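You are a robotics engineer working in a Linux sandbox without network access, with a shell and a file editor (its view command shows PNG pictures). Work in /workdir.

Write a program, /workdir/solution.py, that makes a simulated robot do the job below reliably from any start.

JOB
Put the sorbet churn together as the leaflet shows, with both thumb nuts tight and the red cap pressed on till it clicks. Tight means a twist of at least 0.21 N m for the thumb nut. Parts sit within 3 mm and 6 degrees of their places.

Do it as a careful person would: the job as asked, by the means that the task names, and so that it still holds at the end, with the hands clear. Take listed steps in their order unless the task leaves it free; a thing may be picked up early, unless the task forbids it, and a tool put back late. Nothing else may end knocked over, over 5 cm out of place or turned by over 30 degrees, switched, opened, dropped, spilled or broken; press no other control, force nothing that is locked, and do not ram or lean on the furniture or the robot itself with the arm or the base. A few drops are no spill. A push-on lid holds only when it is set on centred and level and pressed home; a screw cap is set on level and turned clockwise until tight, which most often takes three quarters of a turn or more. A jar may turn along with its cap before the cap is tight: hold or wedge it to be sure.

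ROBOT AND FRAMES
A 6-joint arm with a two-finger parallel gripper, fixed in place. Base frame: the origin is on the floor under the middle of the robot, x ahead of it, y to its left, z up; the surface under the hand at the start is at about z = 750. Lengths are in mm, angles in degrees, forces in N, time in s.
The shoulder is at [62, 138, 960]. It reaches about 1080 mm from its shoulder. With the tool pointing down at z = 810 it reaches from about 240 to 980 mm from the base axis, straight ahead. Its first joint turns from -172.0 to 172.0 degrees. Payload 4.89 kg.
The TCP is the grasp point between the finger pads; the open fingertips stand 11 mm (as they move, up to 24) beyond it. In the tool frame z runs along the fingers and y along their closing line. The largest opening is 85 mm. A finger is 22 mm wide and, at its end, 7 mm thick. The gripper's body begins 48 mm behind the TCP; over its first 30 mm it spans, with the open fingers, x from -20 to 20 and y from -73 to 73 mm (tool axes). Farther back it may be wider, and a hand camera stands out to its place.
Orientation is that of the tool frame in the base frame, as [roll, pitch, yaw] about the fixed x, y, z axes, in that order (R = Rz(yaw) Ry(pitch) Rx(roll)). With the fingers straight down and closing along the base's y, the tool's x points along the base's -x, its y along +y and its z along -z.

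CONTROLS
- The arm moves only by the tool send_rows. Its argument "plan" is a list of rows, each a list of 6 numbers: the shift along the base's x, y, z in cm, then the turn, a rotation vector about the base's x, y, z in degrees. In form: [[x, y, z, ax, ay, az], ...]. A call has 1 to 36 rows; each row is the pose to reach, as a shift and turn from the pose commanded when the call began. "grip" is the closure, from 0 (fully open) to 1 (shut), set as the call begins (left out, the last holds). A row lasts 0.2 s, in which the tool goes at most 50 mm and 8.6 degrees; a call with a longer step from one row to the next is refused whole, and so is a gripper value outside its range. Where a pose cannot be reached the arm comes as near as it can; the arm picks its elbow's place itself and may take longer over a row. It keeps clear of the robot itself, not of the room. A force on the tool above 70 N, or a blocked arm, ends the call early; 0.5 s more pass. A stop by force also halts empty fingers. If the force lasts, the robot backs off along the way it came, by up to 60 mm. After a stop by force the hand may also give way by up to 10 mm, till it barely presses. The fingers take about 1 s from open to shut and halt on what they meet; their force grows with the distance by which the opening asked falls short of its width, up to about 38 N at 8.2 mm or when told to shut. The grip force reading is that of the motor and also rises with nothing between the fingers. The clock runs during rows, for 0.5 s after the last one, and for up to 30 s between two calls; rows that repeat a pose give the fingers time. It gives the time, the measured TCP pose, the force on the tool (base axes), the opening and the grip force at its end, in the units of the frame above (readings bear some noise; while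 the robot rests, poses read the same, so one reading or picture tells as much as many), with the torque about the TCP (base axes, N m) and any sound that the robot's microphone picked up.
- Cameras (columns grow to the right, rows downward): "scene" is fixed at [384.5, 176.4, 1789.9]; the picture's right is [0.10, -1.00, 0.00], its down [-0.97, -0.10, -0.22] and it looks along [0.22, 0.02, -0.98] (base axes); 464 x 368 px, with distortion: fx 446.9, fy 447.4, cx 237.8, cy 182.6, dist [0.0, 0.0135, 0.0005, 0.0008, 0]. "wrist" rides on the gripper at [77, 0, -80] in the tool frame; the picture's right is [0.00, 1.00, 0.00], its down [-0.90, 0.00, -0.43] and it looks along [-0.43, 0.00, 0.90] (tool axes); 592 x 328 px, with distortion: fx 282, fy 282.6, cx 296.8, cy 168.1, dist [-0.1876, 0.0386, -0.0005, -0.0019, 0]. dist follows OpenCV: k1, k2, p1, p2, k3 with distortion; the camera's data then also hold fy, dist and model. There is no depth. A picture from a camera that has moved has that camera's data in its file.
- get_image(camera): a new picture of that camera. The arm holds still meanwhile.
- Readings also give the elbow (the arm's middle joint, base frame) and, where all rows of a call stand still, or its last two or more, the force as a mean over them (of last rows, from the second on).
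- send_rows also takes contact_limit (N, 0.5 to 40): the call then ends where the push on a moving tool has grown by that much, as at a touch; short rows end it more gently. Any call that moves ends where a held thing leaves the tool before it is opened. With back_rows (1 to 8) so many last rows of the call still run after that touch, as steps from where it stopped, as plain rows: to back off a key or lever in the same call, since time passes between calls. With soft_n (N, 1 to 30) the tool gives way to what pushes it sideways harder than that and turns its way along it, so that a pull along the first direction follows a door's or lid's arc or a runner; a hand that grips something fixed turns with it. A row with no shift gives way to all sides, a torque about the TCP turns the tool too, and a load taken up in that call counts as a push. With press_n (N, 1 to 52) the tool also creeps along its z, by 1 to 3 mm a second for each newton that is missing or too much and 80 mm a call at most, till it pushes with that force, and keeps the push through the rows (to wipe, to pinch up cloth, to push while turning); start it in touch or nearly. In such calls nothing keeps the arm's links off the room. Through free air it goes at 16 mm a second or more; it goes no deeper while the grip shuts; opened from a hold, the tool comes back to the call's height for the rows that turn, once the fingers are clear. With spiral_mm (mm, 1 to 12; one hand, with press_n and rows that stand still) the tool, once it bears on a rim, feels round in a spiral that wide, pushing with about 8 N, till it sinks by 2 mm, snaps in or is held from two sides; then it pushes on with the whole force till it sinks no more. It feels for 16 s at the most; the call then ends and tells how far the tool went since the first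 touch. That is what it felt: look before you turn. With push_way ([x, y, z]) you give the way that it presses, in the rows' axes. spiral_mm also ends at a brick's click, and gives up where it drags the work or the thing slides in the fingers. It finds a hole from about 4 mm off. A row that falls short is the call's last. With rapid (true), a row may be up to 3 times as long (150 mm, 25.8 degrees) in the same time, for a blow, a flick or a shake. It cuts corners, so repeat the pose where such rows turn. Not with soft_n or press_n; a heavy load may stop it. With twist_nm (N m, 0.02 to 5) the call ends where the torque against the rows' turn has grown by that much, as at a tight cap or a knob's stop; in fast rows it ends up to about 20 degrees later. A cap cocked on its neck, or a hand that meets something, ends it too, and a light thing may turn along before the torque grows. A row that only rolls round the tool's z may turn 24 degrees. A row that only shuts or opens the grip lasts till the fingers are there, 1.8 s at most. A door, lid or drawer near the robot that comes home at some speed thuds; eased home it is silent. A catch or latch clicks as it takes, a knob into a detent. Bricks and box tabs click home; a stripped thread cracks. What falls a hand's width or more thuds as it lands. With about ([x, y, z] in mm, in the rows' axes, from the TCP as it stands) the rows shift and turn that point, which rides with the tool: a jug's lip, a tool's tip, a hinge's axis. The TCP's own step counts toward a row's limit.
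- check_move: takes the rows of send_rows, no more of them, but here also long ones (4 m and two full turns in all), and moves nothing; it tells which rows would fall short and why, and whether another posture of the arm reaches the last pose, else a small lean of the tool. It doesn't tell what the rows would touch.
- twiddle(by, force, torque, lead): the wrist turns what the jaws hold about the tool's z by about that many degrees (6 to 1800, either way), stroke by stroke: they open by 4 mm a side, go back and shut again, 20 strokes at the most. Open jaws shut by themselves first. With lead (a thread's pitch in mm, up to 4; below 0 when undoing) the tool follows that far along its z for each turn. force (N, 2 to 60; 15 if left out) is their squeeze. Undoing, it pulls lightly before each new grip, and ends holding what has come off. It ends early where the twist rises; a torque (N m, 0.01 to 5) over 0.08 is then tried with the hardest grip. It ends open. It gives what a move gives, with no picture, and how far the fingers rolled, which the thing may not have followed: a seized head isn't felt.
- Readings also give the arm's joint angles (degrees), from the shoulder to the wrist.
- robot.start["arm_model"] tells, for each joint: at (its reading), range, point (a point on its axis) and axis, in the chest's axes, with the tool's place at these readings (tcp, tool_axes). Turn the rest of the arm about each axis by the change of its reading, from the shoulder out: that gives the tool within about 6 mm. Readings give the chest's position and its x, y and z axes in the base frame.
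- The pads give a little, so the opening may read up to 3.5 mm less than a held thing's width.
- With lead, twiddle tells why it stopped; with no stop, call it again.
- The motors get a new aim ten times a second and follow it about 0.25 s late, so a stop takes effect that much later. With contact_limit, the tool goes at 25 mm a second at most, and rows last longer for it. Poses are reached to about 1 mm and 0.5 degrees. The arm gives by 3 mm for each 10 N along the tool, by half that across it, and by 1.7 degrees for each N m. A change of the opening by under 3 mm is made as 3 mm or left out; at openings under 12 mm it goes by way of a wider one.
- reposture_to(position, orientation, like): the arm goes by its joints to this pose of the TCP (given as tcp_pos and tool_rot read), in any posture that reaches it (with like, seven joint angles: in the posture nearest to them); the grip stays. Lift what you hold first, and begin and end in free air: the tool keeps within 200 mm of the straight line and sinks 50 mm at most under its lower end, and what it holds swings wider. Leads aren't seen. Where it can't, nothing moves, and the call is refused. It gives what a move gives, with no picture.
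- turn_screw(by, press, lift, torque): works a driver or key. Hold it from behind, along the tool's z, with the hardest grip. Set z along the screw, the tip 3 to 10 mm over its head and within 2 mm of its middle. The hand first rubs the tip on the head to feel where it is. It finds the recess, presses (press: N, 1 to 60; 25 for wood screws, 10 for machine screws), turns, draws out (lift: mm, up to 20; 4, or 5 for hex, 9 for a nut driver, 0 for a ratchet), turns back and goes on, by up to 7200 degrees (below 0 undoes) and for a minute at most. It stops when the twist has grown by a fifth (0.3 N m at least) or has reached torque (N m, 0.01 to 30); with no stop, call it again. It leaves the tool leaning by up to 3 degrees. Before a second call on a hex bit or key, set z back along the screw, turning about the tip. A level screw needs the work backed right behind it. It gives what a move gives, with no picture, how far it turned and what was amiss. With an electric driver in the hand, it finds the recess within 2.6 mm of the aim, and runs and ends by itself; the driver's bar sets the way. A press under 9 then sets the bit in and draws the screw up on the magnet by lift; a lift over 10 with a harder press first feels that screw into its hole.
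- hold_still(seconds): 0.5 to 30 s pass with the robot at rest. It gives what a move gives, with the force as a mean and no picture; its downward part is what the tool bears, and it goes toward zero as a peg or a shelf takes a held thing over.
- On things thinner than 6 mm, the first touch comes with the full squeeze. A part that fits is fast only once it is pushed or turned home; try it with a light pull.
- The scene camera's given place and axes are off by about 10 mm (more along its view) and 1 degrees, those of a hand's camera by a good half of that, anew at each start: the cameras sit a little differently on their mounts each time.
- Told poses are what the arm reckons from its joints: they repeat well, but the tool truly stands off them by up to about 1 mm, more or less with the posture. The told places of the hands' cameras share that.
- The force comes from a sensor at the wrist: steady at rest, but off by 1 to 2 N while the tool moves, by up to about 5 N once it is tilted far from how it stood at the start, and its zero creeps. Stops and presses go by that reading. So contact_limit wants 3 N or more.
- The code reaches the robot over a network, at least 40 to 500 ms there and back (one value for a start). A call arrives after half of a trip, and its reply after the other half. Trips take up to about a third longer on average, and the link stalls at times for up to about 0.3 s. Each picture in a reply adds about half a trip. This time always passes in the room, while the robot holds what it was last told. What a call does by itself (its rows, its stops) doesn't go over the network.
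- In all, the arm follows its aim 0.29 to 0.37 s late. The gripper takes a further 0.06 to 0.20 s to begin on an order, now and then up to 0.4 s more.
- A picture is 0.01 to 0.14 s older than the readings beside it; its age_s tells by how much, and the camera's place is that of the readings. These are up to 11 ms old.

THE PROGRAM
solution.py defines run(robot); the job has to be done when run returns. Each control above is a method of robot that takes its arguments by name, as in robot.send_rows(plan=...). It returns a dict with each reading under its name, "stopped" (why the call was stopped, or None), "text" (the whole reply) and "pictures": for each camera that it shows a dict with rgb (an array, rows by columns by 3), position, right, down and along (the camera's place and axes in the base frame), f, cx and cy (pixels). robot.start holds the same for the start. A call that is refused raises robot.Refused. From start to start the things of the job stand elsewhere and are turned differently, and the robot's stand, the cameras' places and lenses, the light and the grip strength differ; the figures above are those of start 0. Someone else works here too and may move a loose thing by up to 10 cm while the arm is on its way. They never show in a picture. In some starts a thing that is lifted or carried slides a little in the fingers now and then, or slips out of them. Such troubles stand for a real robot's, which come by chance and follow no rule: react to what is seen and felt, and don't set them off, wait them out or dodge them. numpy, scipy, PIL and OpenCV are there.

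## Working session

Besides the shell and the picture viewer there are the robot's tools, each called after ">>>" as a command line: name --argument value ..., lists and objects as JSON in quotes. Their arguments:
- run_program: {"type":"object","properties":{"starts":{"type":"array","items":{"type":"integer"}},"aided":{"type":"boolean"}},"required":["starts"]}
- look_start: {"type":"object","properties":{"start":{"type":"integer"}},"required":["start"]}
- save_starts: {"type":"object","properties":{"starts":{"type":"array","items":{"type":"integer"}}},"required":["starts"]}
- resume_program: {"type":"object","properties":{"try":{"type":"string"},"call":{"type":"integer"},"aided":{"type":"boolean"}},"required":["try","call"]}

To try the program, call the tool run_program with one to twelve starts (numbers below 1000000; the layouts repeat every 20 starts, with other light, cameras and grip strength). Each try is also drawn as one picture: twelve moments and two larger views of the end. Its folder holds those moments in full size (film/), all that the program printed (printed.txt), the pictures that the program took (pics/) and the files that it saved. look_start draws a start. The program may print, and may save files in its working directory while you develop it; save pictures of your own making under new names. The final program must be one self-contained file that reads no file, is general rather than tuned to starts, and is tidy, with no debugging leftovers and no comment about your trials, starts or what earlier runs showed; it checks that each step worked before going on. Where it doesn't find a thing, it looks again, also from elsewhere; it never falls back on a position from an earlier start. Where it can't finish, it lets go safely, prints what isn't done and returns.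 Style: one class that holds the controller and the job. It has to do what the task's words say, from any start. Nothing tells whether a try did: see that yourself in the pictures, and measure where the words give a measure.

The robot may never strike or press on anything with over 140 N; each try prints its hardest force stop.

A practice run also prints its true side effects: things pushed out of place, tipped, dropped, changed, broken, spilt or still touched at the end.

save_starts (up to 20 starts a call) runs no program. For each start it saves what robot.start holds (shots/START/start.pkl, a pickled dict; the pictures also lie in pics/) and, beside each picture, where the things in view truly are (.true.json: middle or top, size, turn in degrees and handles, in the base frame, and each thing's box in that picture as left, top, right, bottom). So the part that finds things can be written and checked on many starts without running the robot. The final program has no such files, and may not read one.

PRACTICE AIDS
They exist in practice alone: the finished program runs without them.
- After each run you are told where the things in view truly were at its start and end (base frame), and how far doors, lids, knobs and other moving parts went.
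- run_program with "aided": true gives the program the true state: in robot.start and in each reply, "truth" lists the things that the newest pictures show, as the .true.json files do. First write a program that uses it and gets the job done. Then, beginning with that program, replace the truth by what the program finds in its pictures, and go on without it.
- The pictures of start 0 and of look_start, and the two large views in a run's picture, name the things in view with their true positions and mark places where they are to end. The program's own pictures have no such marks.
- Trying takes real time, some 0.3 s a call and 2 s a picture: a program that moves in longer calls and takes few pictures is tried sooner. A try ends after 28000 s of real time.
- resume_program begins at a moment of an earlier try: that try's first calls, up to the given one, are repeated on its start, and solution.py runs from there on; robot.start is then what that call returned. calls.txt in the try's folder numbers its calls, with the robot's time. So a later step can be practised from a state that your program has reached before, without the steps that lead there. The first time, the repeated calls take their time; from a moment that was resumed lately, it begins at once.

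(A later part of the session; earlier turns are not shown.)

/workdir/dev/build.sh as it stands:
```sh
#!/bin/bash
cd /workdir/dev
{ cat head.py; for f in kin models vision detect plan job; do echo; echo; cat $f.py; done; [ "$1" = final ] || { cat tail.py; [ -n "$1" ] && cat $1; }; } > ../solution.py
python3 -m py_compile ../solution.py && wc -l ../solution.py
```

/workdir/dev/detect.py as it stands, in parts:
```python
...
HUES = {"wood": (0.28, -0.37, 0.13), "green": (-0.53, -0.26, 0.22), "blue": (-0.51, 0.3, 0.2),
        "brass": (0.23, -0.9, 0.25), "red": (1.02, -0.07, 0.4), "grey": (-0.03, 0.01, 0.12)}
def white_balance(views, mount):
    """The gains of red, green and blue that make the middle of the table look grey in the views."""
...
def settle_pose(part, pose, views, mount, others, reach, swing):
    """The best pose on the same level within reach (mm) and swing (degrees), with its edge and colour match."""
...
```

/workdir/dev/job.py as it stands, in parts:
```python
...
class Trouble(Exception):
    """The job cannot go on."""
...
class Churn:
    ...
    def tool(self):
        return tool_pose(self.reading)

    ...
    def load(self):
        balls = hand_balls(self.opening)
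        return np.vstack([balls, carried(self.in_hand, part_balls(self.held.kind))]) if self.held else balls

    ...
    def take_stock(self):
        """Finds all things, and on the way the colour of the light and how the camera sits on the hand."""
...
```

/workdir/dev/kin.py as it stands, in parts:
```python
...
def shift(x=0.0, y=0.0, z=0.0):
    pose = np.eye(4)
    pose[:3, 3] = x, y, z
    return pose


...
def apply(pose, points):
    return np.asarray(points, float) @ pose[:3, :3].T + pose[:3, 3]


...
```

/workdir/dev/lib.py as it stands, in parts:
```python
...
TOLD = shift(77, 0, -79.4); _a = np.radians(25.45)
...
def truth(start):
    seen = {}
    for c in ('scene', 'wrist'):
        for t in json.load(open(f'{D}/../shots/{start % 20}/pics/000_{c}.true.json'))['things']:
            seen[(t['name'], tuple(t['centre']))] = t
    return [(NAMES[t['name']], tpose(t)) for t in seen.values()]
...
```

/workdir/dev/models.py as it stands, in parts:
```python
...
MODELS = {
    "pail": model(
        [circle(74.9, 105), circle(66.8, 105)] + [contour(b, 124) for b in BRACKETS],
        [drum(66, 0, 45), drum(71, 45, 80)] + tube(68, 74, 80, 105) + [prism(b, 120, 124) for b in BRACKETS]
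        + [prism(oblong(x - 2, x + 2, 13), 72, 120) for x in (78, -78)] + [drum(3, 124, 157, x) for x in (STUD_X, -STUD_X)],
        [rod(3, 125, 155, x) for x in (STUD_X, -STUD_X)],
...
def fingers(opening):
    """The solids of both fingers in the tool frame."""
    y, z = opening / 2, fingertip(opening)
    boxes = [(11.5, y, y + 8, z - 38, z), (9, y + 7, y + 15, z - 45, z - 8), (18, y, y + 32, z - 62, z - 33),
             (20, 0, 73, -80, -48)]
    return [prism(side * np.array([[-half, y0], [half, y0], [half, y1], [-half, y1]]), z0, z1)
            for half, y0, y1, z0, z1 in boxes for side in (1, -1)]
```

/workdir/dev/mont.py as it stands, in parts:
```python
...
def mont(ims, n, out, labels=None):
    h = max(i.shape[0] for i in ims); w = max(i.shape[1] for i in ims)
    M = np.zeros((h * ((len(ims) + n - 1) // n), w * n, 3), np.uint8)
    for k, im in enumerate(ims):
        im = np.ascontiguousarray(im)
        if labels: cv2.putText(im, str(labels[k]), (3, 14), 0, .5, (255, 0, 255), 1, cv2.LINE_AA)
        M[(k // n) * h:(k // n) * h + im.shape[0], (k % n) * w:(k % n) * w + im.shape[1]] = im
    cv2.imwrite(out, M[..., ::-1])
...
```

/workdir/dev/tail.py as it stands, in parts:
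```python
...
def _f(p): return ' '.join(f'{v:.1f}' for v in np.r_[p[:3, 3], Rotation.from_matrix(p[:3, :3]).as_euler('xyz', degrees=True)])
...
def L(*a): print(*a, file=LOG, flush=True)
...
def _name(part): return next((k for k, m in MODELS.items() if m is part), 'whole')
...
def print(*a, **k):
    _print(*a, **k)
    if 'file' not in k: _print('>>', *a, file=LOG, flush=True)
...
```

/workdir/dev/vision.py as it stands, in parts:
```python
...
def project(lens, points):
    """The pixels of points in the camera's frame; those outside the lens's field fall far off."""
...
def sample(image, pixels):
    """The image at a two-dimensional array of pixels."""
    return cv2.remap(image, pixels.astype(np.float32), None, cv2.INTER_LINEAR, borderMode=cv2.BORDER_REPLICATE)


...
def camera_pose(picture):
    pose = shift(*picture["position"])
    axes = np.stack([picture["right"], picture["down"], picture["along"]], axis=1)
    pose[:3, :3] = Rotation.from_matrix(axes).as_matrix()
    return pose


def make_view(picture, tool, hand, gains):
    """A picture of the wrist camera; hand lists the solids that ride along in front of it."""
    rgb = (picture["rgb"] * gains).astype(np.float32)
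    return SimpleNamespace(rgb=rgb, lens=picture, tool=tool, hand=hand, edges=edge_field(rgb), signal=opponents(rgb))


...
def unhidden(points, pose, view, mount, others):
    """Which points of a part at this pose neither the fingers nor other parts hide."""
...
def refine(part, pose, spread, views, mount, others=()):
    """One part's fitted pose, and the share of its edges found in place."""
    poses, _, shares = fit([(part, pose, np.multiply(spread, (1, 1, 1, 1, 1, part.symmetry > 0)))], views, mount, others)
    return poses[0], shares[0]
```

>>> run_program --starts '[316,317,318,319,320,321,322,323,324,325,326,327]'

```text
start 316: the program ran to its end; ended at 1173 s after 362 calls; force stops 0; side effects: none; picture: runs/050_start316/film.png
truly, at the start (base frame, mm): churn pail middle [719.0, 273.0, 828.0], turned -88.0 degrees; churn canister middle [886.0, 438.0, 800.0], turned -158.0 degrees; churn dasher middle [701.0, 459.0, 825.0], turned 40.0 degrees; canister lid middle [558.0, 519.0, 762.0], turned -94.0 degrees; gear bridge middle [567.0, 336.0, 773.0], turned -112.0 degrees; large gear middle [649.0, 15.0, 760.0], turned -4.0 degrees; small gear middle [824.0, 60.0, 778.0], turned 174.0 degrees; churn crank middle [529.0, -42.0, 772.0], turned -59.0 degrees; thumb nut middle [523.0, 173.0, 758.0], turned 60.0 degrees; thumb nut middle [605.0, 168.0, 758.0], turned 11.0 degrees; shaft cap middle [752.0, -77.0, 757.0], turned -104.0 degrees
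truly, at the end (base frame, mm): churn pail middle [719.0, 273.0, 828.0], turned -88.0 degrees; churn canister middle [720.0, 273.0, 814.0], turned -66.0 degrees; canister lid middle [720.0, 273.0, 869.0], turned -105.0 degrees; gear bridge middle [719.0, 273.0, 898.0], turned -87.0 degrees; large gear middle [720.0, 273.0, 901.0], turned 93.0 degrees; small gear middle [721.0, 229.0, 919.0], turned -89.0 degrees; churn crank middle [722.0, 202.0, 949.0], turned -89.0 degrees; thumb nut middle [723.0, 185.0, 899.0], turned 112.0 degrees; thumb nut middle [716.0, 361.0, 899.0], turned 52.0 degrees; shaft cap middle [720.0, 273.0, 918.0], turned -71.0 degrees
Trying again: the bridge is not where it was.
The churn is put together.

start 317: the program ran to its end; ended at 1390 s after 454 calls; force stops 0; side effects: none; picture: runs/050_start317/film.png
truly, at the start (base frame, mm): churn pail middle [697.0, 107.0, 828.0], turned -92.0 degrees; churn canister middle [847.0, 334.0, 800.0], turned -101.0 degrees; churn dasher middle [724.0, 334.0, 825.0], turned -46.0 degrees; canister lid middle [685.0, 456.0, 762.0], turned 84.0 degrees; gear bridge middle [568.0, 192.0, 773.0], turned -99.0 degrees; large gear middle [799.0, -57.0, 760.0], turned 98.0 degrees; small gear middle [564.0, -98.0, 778.0], turned -139.0 degrees; churn crank middle [673.0, -168.0, 772.0], turned 106.0 degrees; thumb nut middle [546.0, -4.0, 758.0], turned -153.0 degrees; thumb nut middle [603.0, -36.0, 758.0], turned 172.0 degrees; shaft cap middle [724.0, -24.0, 757.0], turned -119.0 degrees
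truly, at the end (base frame, mm): churn pail middle [697.0, 107.0, 828.0], turned -92.0 degrees; churn canister middle [697.0, 108.0, 814.0], turned -119.0 degrees; canister lid middle [697.0, 108.0, 869.0], turned 51.0 degrees; gear bridge middle [697.0, 108.0, 898.0], turned 88.0 degrees; large gear middle [697.0, 107.0, 901.0], turned 178.0 degrees; small gear middle [699.0, 153.0, 919.0], turned 178.0 degrees; churn crank middle [700.0, 180.0, 949.0], turned 88.0 degrees; thumb nut middle [694.0, 19.0, 899.0], turned 169.0 degrees; thumb nut middle [700.0, 195.0, 899.0], turned -121.0 degrees; shaft cap middle [697.0, 108.0, 918.0], turned 48.0 degrees
Trying again: the dasher has slipped out of the fingers.
The churn is put together.

start 318: the program ran to its end; ended at 1474 s after 505 calls; force stops 0; side effects: none; picture: runs/050_start318/film.png
truly, at the start (base frame, mm): churn pail middle [763.0, 267.0, 828.0], turned -97.0 degrees; churn canister middle [879.0, 569.0, 800.0], turned 21.0 degrees; churn dasher middle [698.0, 455.0, 825.0], turned -172.0 degrees; canister lid middle [557.0, 484.0, 762.0], turned -156.0 degrees; gear bridge middle [620.0, 290.0, 773.0], turned -83.0 degrees; large gear middle [565.0, 103.0, 760.0], turned 57.0 degrees; small gear middle [774.0, 123.0, 778.0], turned -102.0 degrees; churn crank middle [667.0, 83.0, 772.0], turned 168.0 degrees; thumb nut middle [613.0, -72.0, 758.0], turned 17.0 degrees; thumb nut middle [766.0, 34.0, 758.0], turned 120.0 degrees; shaft cap middle [678.0, -11.0, 757.0], turned -141.0 degrees
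truly, at the end (base frame, mm): churn pail middle [763.0, 268.0, 828.0], turned -96.0 degrees; churn canister middle [763.0, 268.0, 814.0], turned 133.0 degrees; canister lid middle [763.0, 269.0, 869.0], turned -173.0 degrees; gear bridge middle [764.0, 268.0, 898.0], turned -96.0 degrees; large gear middle [763.0, 269.0, 901.0], turned 83.0 degrees; small gear middle [758.0, 224.0, 919.0], turned 84.0 degrees; churn crank middle [755.0, 197.0, 949.0], turned -96.0 degrees; thumb nut middle [753.0, 181.0, 899.0], turned 75.0 degrees; thumb nut middle [772.0, 356.0, 899.0], turned 163.0 degrees; shaft cap middle [763.0, 269.0, 918.0], turned -117.0 degrees
Trying again: the small gear has slipped out of the fingers.
Trying again: the small gear has slipped out of the fingers.
Trying again: the small gear has slipped out of the fingers.
The churn is put together.

start 319: the program did not end by itself; ended at 154 s after 54 calls; force stops 0; side effects: none; picture: runs/050_start319/film.png
truly, at the start (base frame, mm): churn pail middle [665.0, 251.0, 828.0], turned -93.0 degrees; churn canister middle [815.0, 414.0, 800.0], turned -30.0 degrees; churn dasher middle [768.0, 539.0, 825.0], turned 111.0 degrees; canister lid middle [508.0, 411.0, 762.0], turned 156.0 degrees; gear bridge middle [530.0, 211.0, 773.0], turned -99.0 degrees; large gear middle [708.0, 91.0, 760.0], turned 17.0 degrees; small gear middle [624.0, 29.0, 778.0], turned 177.0 degrees; churn crank middle [442.0, -41.0, 772.0], turned 93.0 degrees; thumb nut middle [599.0, 115.0, 758.0], turned -5.0 degrees; thumb nut middle [565.0, -15.0, 758.0], turned 97.0 degrees; shaft cap middle [579.0, -57.0, 757.0], turned -79.0 degrees
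truly, at the end (base frame, mm): churn pail middle [665.0, 251.0, 828.0], turned -93.0 degrees; churn canister middle [815.0, 414.0, 800.0], turned -30.0 degrees; churn dasher middle [768.0, 539.0, 825.0], turned 111.0 degrees; canister lid middle [508.0, 411.0, 762.0], turned 156.0 degrees; gear bridge middle [530.0, 211.0, 773.0], turned -99.0 degrees; large gear middle [708.0, 91.0, 760.0], turned 17.0 degrees; small gear middle [624.0, 29.0, 778.0], turned 177.0 degrees; churn crank middle [442.0, -41.0, 772.0], turned 93.0 degrees; thumb nut middle [599.0, 115.0, 758.0], turned -5.0 degrees; thumb nut middle [565.0, -15.0, 758.0], turned 97.0 degrees; shaft cap middle [579.0, -57.0, 757.0], turned -79.0 degrees; leaflet middle [881.0, 111.0, 883.0], turned -91.0 degrees

start 320: the program ran to its end; ended at 1475 s after 505 calls; force stops 0; side effects: none; picture: runs/050_start320/film.png
truly, at the start (base frame, mm): churn pail middle [718.0, 169.0, 828.0], turned -103.0 degrees; churn canister middle [870.0, 458.0, 800.0], turned 85.0 degrees; churn dasher middle [755.0, 528.0, 825.0], turned -158.0 degrees; canister lid middle [673.0, 366.0, 762.0], turned 34.0 degrees; gear bridge middle [574.0, 157.0, 773.0], turned -92.0 degrees; large gear middle [682.0, -49.0, 760.0], turned 3.0 degrees; small gear middle [789.0, -105.0, 778.0], turned -37.0 degrees; churn crank middle [592.0, -31.0, 772.0], turned 3.0 degrees; thumb nut middle [537.0, 357.0, 758.0], turned -152.0 degrees; thumb nut middle [576.0, -120.0, 758.0], turned -70.0 degrees; shaft cap middle [516.0, 202.0, 757.0], turned 96.0 degrees
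truly, at the end (base frame, mm): churn pail middle [718.0, 169.0, 828.0], turned -103.0 degrees; churn canister middle [719.0, 169.0, 814.0], turned -168.0 degrees; canister lid middle [718.0, 168.0, 869.0], turned 21.0 degrees; gear bridge middle [718.0, 169.0, 898.0], turned 76.0 degrees; large gear middle [718.0, 168.0, 901.0], turned 77.0 degrees; small gear middle [729.0, 213.0, 919.0], turned -105.0 degrees; churn crank middle [735.0, 239.0, 949.0], turned 75.0 degrees; thumb nut middle [739.0, 255.0, 899.0], turned -144.0 degrees; thumb nut middle [698.0, 83.0, 899.0], turned 24.0 degrees; shaft cap middle [718.0, 168.0, 918.0], turned 83.0 degrees
Trying again: the bridge has slipped out of the fingers.
Trying again: the nut has slipped out of the fingers.
Trying again: the large gear has slipped out of the fingers.
Trying again: the crank is not where it was.
The churn is put together.

start 321: the program ran to its end; ended at 1183 s after 417 calls; force stops 0; side effects: none; picture: runs/050_start321/film.png
truly, at the start (base frame, mm): churn pail middle [673.0, 206.0, 828.0], turned -88.0 degrees; churn canister middle [597.0, 510.0, 800.0], turned -11.0 degrees; churn dasher middle [805.0, 491.0, 825.0], turned -148.0 degrees; canister lid middle [583.0, 384.0, 762.0], turned -66.0 degrees; gear bridge middle [532.0, 169.0, 773.0], turned -76.0 degrees; large gear middle [710.0, -66.0, 760.0], turned 20.0 degrees; small gear middle [531.0, -124.0, 778.0], turned -18.0 degrees; churn crank middle [622.0, -6.0, 772.0], turned -67.0 degrees; thumb nut middle [594.0, -80.0, 758.0], turned 102.0 degrees; thumb nut middle [513.0, -13.0, 758.0], turned 169.0 degrees; shaft cap middle [484.0, -84.0, 757.0], turned -177.0 degrees
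truly, at the end (base frame, mm): churn pail middle [673.0, 206.0, 828.0], turned -88.0 degrees; churn canister middle [673.0, 206.0, 814.0], turned -43.0 degrees; canister lid middle [673.0, 206.0, 869.0], turned -95.0 degrees; gear bridge middle [673.0, 206.0, 898.0], turned 92.0 degrees; large gear middle [674.0, 207.0, 901.0], turned 2.0 degrees; small gear middle [672.0, 251.0, 919.0], turned 93.0 degrees; churn crank middle [670.0, 278.0, 949.0], turned 93.0 degrees; thumb nut middle [676.0, 118.0, 899.0], turned -9.0 degrees; thumb nut middle [670.0, 294.0, 899.0], turned -142.0 degrees; shaft cap middle [673.0, 207.0, 918.0], turned -146.0 degrees
The churn is put together.

start 322: the program ran to its end; ended at 1253 s after 407 calls; force stops 0; side effects: none; picture: runs/050_start322/film.png
truly, at the start (base frame, mm): churn pail middle [767.0, 278.0, 828.0], turned -90.0 degrees; churn canister middle [779.0, 437.0, 800.0], turned 175.0 degrees; churn dasher middle [907.0, 502.0, 825.0], turned 65.0 degrees; canister lid middle [629.0, 497.0, 762.0], turned -101.0 degrees; gear bridge middle [652.0, 289.0, 773.0], turned -89.0 degrees; large gear middle [709.0, 46.0, 760.0], turned -68.0 degrees; small gear middle [883.0, 363.0, 778.0], turned -36.0 degrees; churn crank middle [600.0, 42.0, 772.0], turned -51.0 degrees; thumb nut middle [595.0, 153.0, 758.0], turned -51.0 degrees; thumb nut middle [684.0, -65.0, 758.0], turned -82.0 degrees; shaft cap middle [802.0, -1.0, 757.0], turned -61.0 degrees
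truly, at the end (base frame, mm): churn pail middle [767.0, 278.0, 828.0], turned -90.0 degrees; churn canister middle [768.0, 279.0, 814.0], turned 147.0 degrees; canister lid middle [767.0, 278.0, 869.0], turned -115.0 degrees; gear bridge middle [767.0, 279.0, 898.0], turned -90.0 degrees; large gear middle [767.0, 279.0, 901.0], turned -89.0 degrees; small gear middle [768.0, 234.0, 919.0], turned 179.0 degrees; churn crank middle [768.0, 207.0, 949.0], turned -91.0 degrees; thumb nut middle [766.0, 366.0, 899.0], turned -9.0 degrees; thumb nut middle [767.0, 190.0, 899.0], turned -9.0 degrees; shaft cap middle [767.0, 278.0, 918.0], turned -30.0 degrees
Trying again: the canister is not where it was.
The churn is put together.

start 323: the program did not end by itself; ended at 166 s after 58 calls; force stops 0; side effects: none; picture: runs/050_start323/film.png
truly, at the start (base frame, mm): churn pail middle [681.0, 290.0, 828.0], turned -176.0 degrees; churn canister middle [816.0, 518.0, 800.0], turned 178.0 degrees; churn dasher middle [663.0, 551.0, 825.0], turned -122.0 degrees; canister lid middle [545.0, 508.0, 762.0], turned 163.0 degrees; gear bridge middle [514.0, 293.0, 773.0], turned -84.0 degrees; large gear middle [746.0, 137.0, 760.0], turned -86.0 degrees; small gear middle [592.0, 14.0, 778.0], turned 120.0 degrees; churn crank middle [650.0, 144.0, 772.0], turned 127.0 degrees; thumb nut middle [534.0, 75.0, 758.0], turned 177.0 degrees; thumb nut middle [658.0, 23.0, 758.0], turned -91.0 degrees; shaft cap middle [483.0, 32.0, 757.0], turned 117.0 degrees
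truly, at the end (base frame, mm): churn pail middle [681.0, 290.0, 828.0], turned -176.0 degrees; churn canister middle [816.0, 518.0, 800.0], turned 178.0 degrees; churn dasher middle [663.0, 551.0, 825.0], turned -122.0 degrees; canister lid middle [545.0, 508.0, 762.0], turned 163.0 degrees; gear bridge middle [514.0, 293.0, 773.0], turned -84.0 degrees; large gear middle [746.0, 137.0, 760.0], turned -86.0 degrees; small gear middle [592.0, 14.0, 778.0], turned 120.0 degrees; churn crank middle [650.0, 144.0, 772.0], turned 127.0 degrees; thumb nut middle [534.0, 75.0, 758.0], turned 177.0 degrees; thumb nut middle [658.0, 23.0, 758.0], turned -91.0 degrees; shaft cap middle [483.0, 32.0, 757.0], turned 117.0 degrees; leaflet middle [915.0, 185.0, 883.0], turned -87.0 degrees

start 324: the program ran to its end; ended at 1306 s after 471 calls; force stops 0; side effects: none; picture: runs/050_start324/film.png
truly, at the start (base frame, mm): churn pail middle [703.0, 271.0, 828.0], turned 103.0 degrees; churn canister middle [846.0, 532.0, 800.0], turned -122.0 degrees; churn dasher middle [690.0, 524.0, 825.0], turned 85.0 degrees; canister lid middle [531.0, 512.0, 762.0], turned -15.0 degrees; gear bridge middle [555.0, 314.0, 773.0], turned -82.0 degrees; large gear middle [712.0, 50.0, 760.0], turned -170.0 degrees; small gear middle [559.0, -34.0, 778.0], turned -93.0 degrees; churn crank middle [481.0, 224.0, 772.0], turned 106.0 degrees; thumb nut middle [549.0, 43.0, 758.0], turned -48.0 degrees; thumb nut middle [476.0, 417.0, 758.0], turned 37.0 degrees; shaft cap middle [481.0, 69.0, 757.0], turned -6.0 degrees
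truly, at the end (base frame, mm): churn pail middle [703.0, 272.0, 828.0], turned 103.0 degrees; churn canister middle [704.0, 271.0, 814.0], turned -125.0 degrees; canister lid middle [704.0, 271.0, 869.0], turned -31.0 degrees; gear bridge middle [704.0, 272.0, 898.0], turned 103.0 degrees; large gear middle [705.0, 271.0, 901.0], turned -167.0 degrees; small gear middle [694.0, 315.0, 919.0], turned 13.0 degrees; churn crank middle [687.0, 342.0, 949.0], turned 103.0 degrees; thumb nut middle [723.0, 186.0, 899.0], turned -118.0 degrees; thumb nut middle [684.0, 357.0, 899.0], turned -90.0 degrees; shaft cap middle [705.0, 271.0, 918.0], turned -7.0 degrees
Trying again: the canister is not where it was.
Trying again: the large gear has slipped out of the fingers.
The churn is put together.

start 325: the program ran to its end; ended at 1113 s after 369 calls; force stops 0; side effects: none; picture: runs/050_start325/film.png
truly, at the start (base frame, mm): churn pail middle [625.0, 310.0, 828.0], turned -90.0 degrees; churn canister middle [624.0, 499.0, 800.0], turned -78.0 degrees; churn dasher middle [769.0, 633.0, 825.0], turned 61.0 degrees; canister lid middle [490.0, 595.0, 762.0], turned 19.0 degrees; gear bridge middle [489.0, 366.0, 773.0], turned -79.0 degrees; large gear middle [479.0, 97.0, 760.0], turned -167.0 degrees; small gear middle [658.0, 149.0, 778.0], turned -5.0 degrees; churn crank middle [690.0, 50.0, 772.0], turned -89.0 degrees; thumb nut middle [571.0, 119.0, 758.0], turned 159.0 degrees; thumb nut middle [488.0, 186.0, 758.0], turned -104.0 degrees; shaft cap middle [579.0, 65.0, 757.0], turned 72.0 degrees; leaflet middle [852.0, 162.0, 883.0], turned -87.0 degrees
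truly, at the end (base frame, mm): churn pail middle [625.0, 310.0, 828.0], turned -90.0 degrees; churn canister middle [625.0, 310.0, 814.0], turned -92.0 degrees; canister lid middle [626.0, 310.0, 869.0], turned -11.0 degrees; gear bridge middle [625.0, 310.0, 898.0], turned -90.0 degrees; large gear middle [625.0, 310.0, 901.0], turned -90.0 degrees; small gear middle [625.0, 265.0, 919.0], turned -179.0 degrees; churn crank middle [626.0, 238.0, 949.0], turned -89.0 degrees; thumb nut middle [624.0, 398.0, 899.0], turned -163.0 degrees; thumb nut middle [625.0, 222.0, 899.0], turned -69.0 degrees; shaft cap middle [626.0, 310.0, 918.0], turned 116.0 degrees; leaflet middle [852.0, 162.0, 883.0], turned -87.0 degrees
The churn is put together.

start 326: the program ran to its end; ended at 1273 s after 440 calls; force stops 0; side effects: none; picture: runs/050_start326/film.png
truly, at the start (base frame, mm): churn pail middle [703.0, 380.0, 828.0], turned -91.0 degrees; churn canister middle [747.0, 568.0, 800.0], turned -105.0 degrees; churn dasher middle [723.0, 687.0, 825.0], turned 81.0 degrees; canister lid middle [633.0, 578.0, 762.0], turned 91.0 degrees; gear bridge middle [574.0, 294.0, 773.0], turned -96.0 degrees; large gear middle [567.0, 79.0, 760.0], turned -64.0 degrees; small gear middle [837.0, 470.0, 778.0], turned 97.0 degrees; churn crank middle [738.0, 73.0, 772.0], turned -5.0 degrees; thumb nut middle [834.0, 115.0, 758.0], turned -43.0 degrees; thumb nut middle [646.0, 106.0, 758.0], turned 121.0 degrees; shaft cap middle [817.0, 326.0, 757.0], turned 6.0 degrees
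truly, at the end (base frame, mm): churn pail middle [702.0, 380.0, 828.0], turned -91.0 degrees; churn canister middle [702.0, 381.0, 814.0], turned -121.0 degrees; canister lid middle [702.0, 380.0, 869.0], turned 75.0 degrees; gear bridge middle [703.0, 380.0, 898.0], turned -90.0 degrees; large gear middle [702.0, 380.0, 901.0], turned -1.0 degrees; small gear middle [702.0, 335.0, 919.0], turned -90.0 degrees; churn crank middle [702.0, 308.0, 949.0], turned -90.0 degrees; thumb nut middle [703.0, 468.0, 899.0], turned -14.0 degrees; thumb nut middle [701.0, 292.0, 899.0], turned 165.0 degrees; shaft cap middle [702.0, 380.0, 919.0], turned 24.0 degrees
Trying again: the dasher has slid in the fingers.
Trying again: the small gear has slid in the fingers.
The churn is put together.

start 327: the program ran to its end; ended at 1223 s after 383 calls; force stops 0; side effects: none; picture: runs/050_start327/film.png
truly, at the start (base frame, mm): churn pail middle [815.0, 281.0, 828.0], turned -90.0 degrees; churn canister middle [968.0, 491.0, 800.0], turned -22.0 degrees; churn dasher middle [646.0, 280.0, 825.0], turned 158.0 degrees; canister lid middle [765.0, 472.0, 762.0], turned -13.0 degrees; gear bridge middle [625.0, -37.0, 773.0], turned 86.0 degrees; large gear middle [849.0, 103.0, 760.0], turned 92.0 degrees; small gear middle [727.0, -50.0, 778.0], turned 83.0 degrees; churn crank middle [735.0, 124.0, 772.0], turned -172.0 degrees; thumb nut middle [708.0, 43.0, 758.0], turned -72.0 degrees; thumb nut middle [728.0, -133.0, 758.0], turned -179.0 degrees; shaft cap middle [864.0, -16.0, 757.0], turned -57.0 degrees
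truly, at the end (base frame, mm): churn pail middle [815.0, 281.0, 828.0], turned -90.0 degrees; churn canister middle [815.0, 282.0, 814.0], turned 54.0 degrees; canister lid middle [815.0, 281.0, 869.0], turned -28.0 degrees; gear bridge middle [816.0, 282.0, 898.0], turned -90.0 degrees; large gear middle [815.0, 282.0, 901.0], turned 90.0 degrees; small gear middle [816.0, 237.0, 919.0], turned -178.0 degrees; churn crank middle [816.0, 210.0, 949.0], turned -88.0 degrees; thumb nut middle [815.0, 369.0, 899.0], turned -15.0 degrees; thumb nut middle [815.0, 193.0, 899.0], turned 108.0 degrees; shaft cap middle [815.0, 282.0, 918.0], turned -27.0 degrees
Trying again: the fingers missed the nut.
The churn is put together.
```

```bash
cd /workdir/runs; for d in 050_start319 050_start323; do ls -la --time-style=full-iso $d | awk '{print $5,$7,$9}' | tr '\n' ';'; echo; cat $d/printed.txt | tail -5; tail -6 $d/calls.txt | tr '\n' ';'; echo; ls -l --time-style=full-iso $d/pics | tail -2| awk '{print $7,$9}'; done; for d in 050_start3*; do echo -n "$d $(stat -c %y $d/film.png | cut -c12-19); "; done; echo; free -m; cat /sys/fs/cgroup/memory.max /sys/fs/cgroup/memory.events /sys/fs/cgroup/memory.peak 2>/dev/null | tr '\n' ' '; ps aux --sort=-%cpu | head -4 | cut -c1-160; grep -h RSS 042_start*/log.txt | tr '\n' ';'; df -h /workdir | tail -1
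```

```text
  ;4096 19:44:54.943482187 .;4096 19:17:20.895556468 ..;1083 00:00:00.000000000 calls.txt;4096 19:44:54.915482188 film;1294789 00:00:00.000000000 film.png;4096 19:42:26.235488865 pics;0 19:17:03.610745614 printed.txt;79765 19:17:03.181130077 solution.py;
49 146.6 s send_rows;50 146.7 s get_image;51 150.4 s send_rows;52 150.5 s get_image;53 154.2 s send_rows;54 154.3 s get_image;
00:00:00.000000000 067_wrist.json
00:00:00.000000000 067_wrist.png
  ;4096 19:44:48.399482481 .;4096 19:17:20.895556468 ..;1165 00:00:00.000000000 calls.txt;4096 19:44:48.339482484 film;1304649 00:00:00.000000000 film.png;4096 19:42:19.709709917 pics;0 19:16:45.139558074 printed.txt;79765 19:16:44.819618180 solution.py;
53 157.8 s send_rows;54 158.0 s get_image;55 161.7 s send_rows;56 161.8 s get_image;57 165.5 s send_rows;58 165.7 s get_image;
00:00:00.000000000 072_wrist.json
00:00:00.000000000 072_wrist.png
050_start316 00:00:00; 050_start317 00:00:00; 050_start318 00:00:00; 050_start319 00:00:00; 050_start320 00:00:00; 050_start321 00:00:00; 050_start322 00:00:00; 050_start323 00:00:00; 050_start324 00:00:00; 050_start325 00:00:00; 050_start326 00:00:00; 050_start327 00:00:00; 
               total        used        free      shared  buff/cache   available
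Mem:            3984         368        3634          13         212        3616
Swap:              0           0           0
USER       PID %CPU %MEM    VSZ   RSS TTY      STAT START   TIME COMMAND
root      9828  0.6  0.0      0     0 ?        I    07:54   4:30 [kdamond.0]
root        51  0.4  0.0      0     0 ?        S    04:34   4:38 [kswapd0]
RSS 265 cpu 252;RSS 277 cpu 234;RSS 252 cpu 216;RSS 253 cpu 247;RSS 253 cpu 223;RSS 251 cpu 222;RSS 251 cpu 244;RSS 253 cpu 237;RSS 252 cpu 248;RSS 277 cpu 247;RSS 253 cpu 241;RSS 254 cpu 206;/dev/vda        252G  5.7G   76G   7% /
```

```bash
cd /workdir/dev; cat > x9.py <<'E'


def assemble(self):
    self.take_stock()
    raise Trouble("stock taken")
Churn.assemble = assemble
_find = Churn.find
def find(self, part, views, others):
    r = _find(self, part, views, others); L('FIND', len(views), _name(part), round(float(r[0]), 2), None if r[1] is None else _f(r[1])); return r
Churn.find = find
E
./build.sh x9.py; cat > t61.py <<'E'
from lib import *
ims=[cv2.imread(sorted(glob.glob(f'/workdir/runs/050_start{s}/pics/*_wrist.png'))[k])[::-1,::-1,::-1] for s in (319,323) for k in (2,7)]
mont(ims,2,'/workdir/pics/a.png')
E
python3 t61.py
```

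```text
1637 ../solution.py
```

>>> run_program --starts '[319,323]'

```text
start 319: the program did not end by itself; ended at 154 s after 54 calls; force stops 0; side effects: none; picture: runs/051_start319/film.png
truly, at the start (base frame, mm): churn pail middle [665.0, 251.0, 828.0], turned -93.0 degrees; churn canister middle [815.0, 414.0, 800.0], turned -30.0 degrees; churn dasher middle [768.0, 539.0, 825.0], turned 111.0 degrees; canister lid middle [508.0, 411.0, 762.0], turned 156.0 degrees; gear bridge middle [530.0, 211.0, 773.0], turned -99.0 degrees; large gear middle [708.0, 91.0, 760.0], turned 17.0 degrees; small gear middle [624.0, 29.0, 778.0], turned 177.0 degrees; churn crank middle [442.0, -41.0, 772.0], turned 93.0 degrees; thumb nut middle [599.0, 115.0, 758.0], turned -5.0 degrees; thumb nut middle [565.0, -15.0, 758.0], turned 97.0 degrees; shaft cap middle [579.0, -57.0, 757.0], turned -79.0 degrees
truly, at the end (base frame, mm): churn pail middle [665.0, 251.0, 828.0], turned -93.0 degrees; churn canister middle [815.0, 414.0, 800.0], turned -30.0 degrees; churn dasher middle [768.0, 539.0, 825.0], turned 111.0 degrees; canister lid middle [508.0, 411.0, 762.0], turned 156.0 degrees; gear bridge middle [530.0, 211.0, 773.0], turned -99.0 degrees; large gear middle [708.0, 91.0, 760.0], turned 17.0 degrees; small gear middle [624.0, 29.0, 778.0], turned 177.0 degrees; churn crank middle [442.0, -41.0, 772.0], turned 93.0 degrees; thumb nut middle [599.0, 115.0, 758.0], turned -5.0 degrees; thumb nut middle [565.0, -15.0, 758.0], turned 97.0 degrees; shaft cap middle [579.0, -57.0, 757.0], turned -79.0 degrees; leaflet middle [881.0, 111.0, 883.0], turned -91.0 degrees

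start 323: the program ran to its end; ended at 188 s after 55 calls; force stops 0; side effects: none; picture: runs/051_start323/film.png
truly, at the start (base frame, mm): churn pail middle [681.0, 290.0, 828.0], turned -176.0 degrees; churn canister middle [816.0, 518.0, 800.0], turned 178.0 degrees; churn dasher middle [663.0, 551.0, 825.0], turned -122.0 degrees; canister lid middle [545.0, 508.0, 762.0], turned 163.0 degrees; gear bridge middle [514.0, 293.0, 773.0], turned -84.0 degrees; large gear middle [746.0, 137.0, 760.0], turned -86.0 degrees; small gear middle [592.0, 14.0, 778.0], turned 120.0 degrees; churn crank middle [650.0, 144.0, 772.0], turned 127.0 degrees; thumb nut middle [534.0, 75.0, 758.0], turned 177.0 degrees; thumb nut middle [658.0, 23.0, 758.0], turned -91.0 degrees; shaft cap middle [483.0, 32.0, 757.0], turned 117.0 degrees
truly, at the end (base frame, mm): churn pail middle [681.0, 290.0, 828.0], turned -176.0 degrees; churn canister middle [816.0, 518.0, 800.0], turned 178.0 degrees; churn dasher middle [663.0, 551.0, 825.0], turned -122.0 degrees; canister lid middle [545.0, 508.0, 762.0], turned 163.0 degrees; gear bridge middle [514.0, 293.0, 773.0], turned -84.0 degrees; large gear middle [746.0, 137.0, 760.0], turned -86.0 degrees; small gear middle [592.0, 14.0, 778.0], turned 120.0 degrees; churn crank middle [650.0, 144.0, 772.0], turned 127.0 degrees; thumb nut middle [534.0, 75.0, 758.0], turned 177.0 degrees; thumb nut middle [658.0, 23.0, 758.0], turned -91.0 degrees; shaft cap middle [483.0, 32.0, 757.0], turned 117.0 degrees
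Not done: stock taken. Not fitted: bridge, lid, large gear, crank, cap, canister, dasher, nut, nut, small gear.
```

View /workdir/pics/a.png

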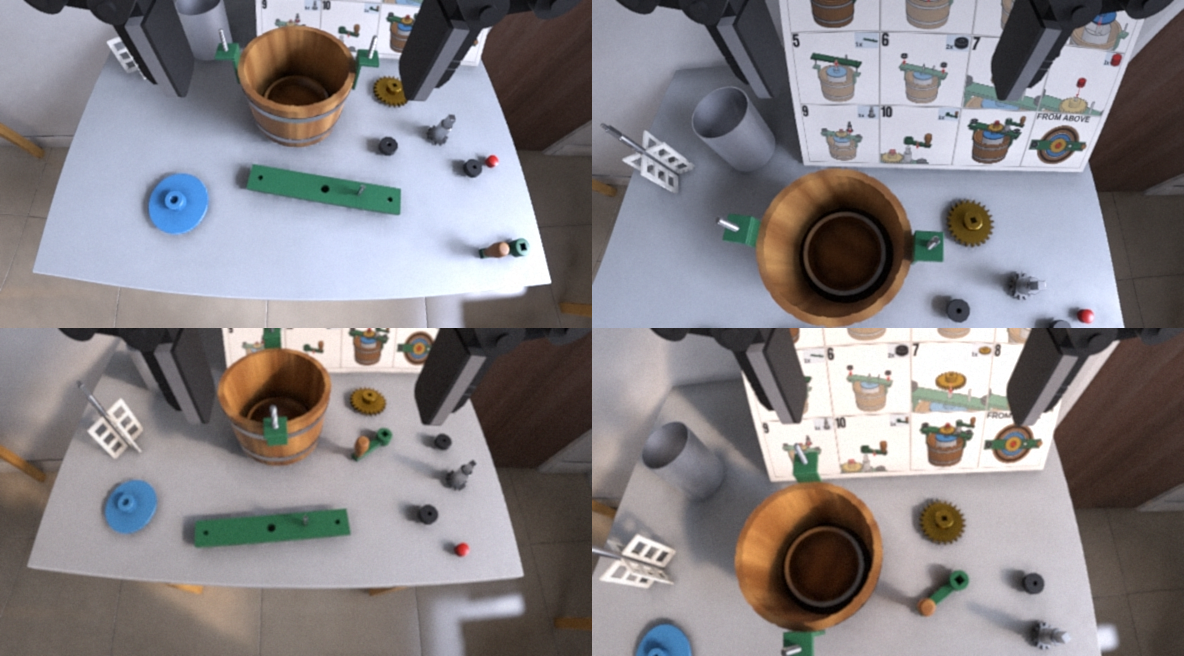

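```bash
cd /workdir/dev; cat > stock.py <<'E'
from lib import *
def first_views(d,n=9):
    fs=sorted(glob.glob(d+'/pics/*_wrist.png'),key=lambda x:int(os.path.basename(x).split('_')[0]))[1:1+n]
    def V(f,g):
        j=json.load(open(f[:-4]+'.json')); j=dict(j.get('camera',j)); j['rgb']=cv2.imread(f)[...,::-1].copy()
        return make_view(j,camera_pose(j)@inv(TOLD),fingers(85),g)
    g=white_balance([V(f,np.ones(3)) for f in fs],TOLD); return [V(f,g) for f in fs],g
def mount_of(d):
    l=[x for x in open(d+'/log.txt') if ' mount ' in x][3].split(); v=[float(x) for x in l[2:8]]
    m=shift(*v[:3]); m[:3,:3]=Rotation.from_euler('xyz',v[3:],degrees=True).as_matrix(); return m
E
cat > t62.py <<'E'
from stock import *
for r in ('051_start319','051_start323','042_start119','042_start123'):
    d='/workdir/runs/'+r; views,g=first_views(d); m=mount_of(d); T=truth(int(r.split('start')[1])); print(r,g.round(2))
    for k,p in T:
        if k in('canister','nut','small gear'):
            o=[t for t in T if t[1] is not p and t[0]!='leaflet']; q,s,c=settle_pose(MODELS[k],p,views,m,o,3,2); out=f'  {k} s={s:.2f} c={c:.2f}'
            for col,pts in MODELS[k].colours:
                if col!='busy':
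                    L=[]
                    for v in views:
                        ok=unhidden(pts,q,v,m,o)
                        if ok.any(): x=np.log(sample(v.rgb,project(v.lens,apply(inv(v.tool@m)@q,pts[ok]))[None])[0]+12); L.append(np.c_[x[:,0]-x[:,1],x[:,2]-x[:,1],np.log(np.median(v.rgb)+12)-x[:,1]])
                    out+=f' {col} {np.median(np.vstack(L),0).round(2)}'
            print(out)
E
python3 t62.py
```

```text
051_start319 [0.95 1.   1.05]
  canister s=0.61 c=0.38 grey [-0.07  0.17  0.6 ] grey [-0.07  0.16  0.16]
  small gear s=0.56 c=0.49 grey [-0.08  0.16  0.2 ]
  nut s=0.81 c=0.34 black [-0.07  0.18  0.7 ]
  nut s=0.80 c=0.16 black [-0.08  0.18  0.48]
051_start323 [0.84 1.   1.09]
  canister s=0.49 c=0.40 grey [-0.13  0.15  0.38] grey [-0.13  0.14  0.05]
  small gear s=0.48 c=0.36 grey [-0.14  0.14  0.09]
  nut s=0.74 c=0.26 black [-0.14  0.15  0.62]
  nut s=0.77 c=0.28 black [-0.13  0.15  0.54]
042_start119 [0.9  1.   1.04]
  canister s=0.67 c=0.68 grey [-0.08  0.1   0.47] grey [-0.07  0.09  0.06]
  small gear s=0.56 c=0.80 grey [-0.07  0.07  0.17]
  nut s=0.85 c=0.79 black [-0.05  0.08  0.81]
  nut s=0.82 c=0.45 black [-0.07  0.08  0.63]
042_start123 [0.93 1.   0.97]
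  canister s=0.27 c=0.92 grey [-0.06  0.04  0.43] grey [-0.07  0.02  0.01]
  small gear s=0.37 c=0.92 grey [-0.07  0.02  0.09]
  nut s=0.49 c=0.56 black [-0.06  0.03  0.5 ]
  nut s=0.60 c=0.61 black [-0.07  0.03  0.58]
```

```bash
cd /workdir/dev; cat > t63.py <<'E'
from stock import *
import collections
seen={}; 
for d in sorted(glob.glob('/workdir/runs/*_start*')):
    s=int(d.split('start')[1])
    try:
        if int(os.path.basename(d)[:3])>=8 and len(glob.glob(d+'/pics/*_wrist.png'))>9 and open(d+'/log.txt').read(400).startswith('#1 t') and float(open(d+'/log.txt').read(40).split()[1][1:])<15: mount_of(d); seen[s]=d
    except Exception: pass
R=collections.defaultdict(list); good=[]
for s,d in seen.items():
    views,g=first_views(d); m=mount_of(d); T=[t for t in truth(s) if t[0]!='leaflet']
    if refine(MODELS['pail'],dict(T)['pail'],(1,1,0,0,0,1),views,m)[1]<0.35: continue
    good.append(d)
    for k,p in T:
        o=[t for t in T if t[1] is not p]
        for col,pts in [c for c in MODELS[k].colours if c[0]!='busy'][:1]:
            L=[]
            for v in views:
                ok=unhidden(pts,p,v,m,o)
                if ok.any(): x=np.log(sample(v.rgb,project(v.lens,apply(inv(v.tool@m)@p,pts[ok]))[None])[0]+12); L.append(np.c_[x[:,0]-x[:,1],x[:,2]-x[:,1],np.log(np.median(v.rgb)+12)-x[:,1]])
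            if L: R[k,col].append(np.median(np.vstack(L),0))
pickle.dump(good,open('good.pkl','wb')); print(len(seen),len(good))
for k,v in R.items(): q=np.percentile(v,(0,5,50,95,100),axis=0).round(2); print(k,HUES.get(k[1]),'r',q[:,0],'b',q[:,1],'dark' if k[1]=='black' else '',q[:,2] if k[1]=='black' else '')
E
time python3 t63.py
```

```text
85 85
('pail', 'wood') (0.28, -0.37, 0.13) r [0.19 0.23 0.28 0.32 0.34] b [-0.48 -0.41 -0.37 -0.32 -0.24]  
('canister', 'grey') (-0.03, 0.01, 0.12) r [-0.13 -0.07 -0.03 -0.    0.  ] b [-0.01  0.    0.03  0.08  0.17]  
('dasher', 'grey') (-0.03, 0.01, 0.12) r [-0.12 -0.06 -0.01  0.02  0.03] b [-0.09 -0.08 -0.03  0.01  0.11]  
('lid', 'blue') (-0.51, 0.3, 0.2) r [-0.65 -0.58 -0.51 -0.46 -0.41] b [0.25 0.27 0.3  0.35 0.45]  
('bridge', 'green') (-0.53, -0.26, 0.22) r [-0.73 -0.65 -0.54 -0.5  -0.4 ] b [-0.34 -0.31 -0.28 -0.24 -0.14]  
('large gear', 'brass') (0.23, -0.9, 0.25) r [0.12 0.19 0.24 0.27 0.3 ] b [-0.97 -0.95 -0.9  -0.84 -0.74]  
('small gear', 'grey') (-0.03, 0.01, 0.12) r [-0.14 -0.07 -0.02  0.    0.02] b [-0.03 -0.03  0.    0.05  0.17]  
('crank', 'green') (-0.53, -0.26, 0.22) r [-0.61 -0.55 -0.46 -0.36 -0.13] b [-0.3  -0.27 -0.24 -0.14  0.02]  
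('nut', 'black') None r [-0.13 -0.07 -0.02  0.01  0.06] b [-0.04 -0.01  0.02  0.07  0.18] dark [0.19 0.4  0.71 0.87 0.98]
('cap', 'red') (1.02, -0.07, 0.4) r [0.52 0.85 0.98 1.1  1.22] b [-0.15 -0.11 -0.06 -0.    0.11]  
real	2m14.060s
user	2m12.266s
sys	0m0.880s
```

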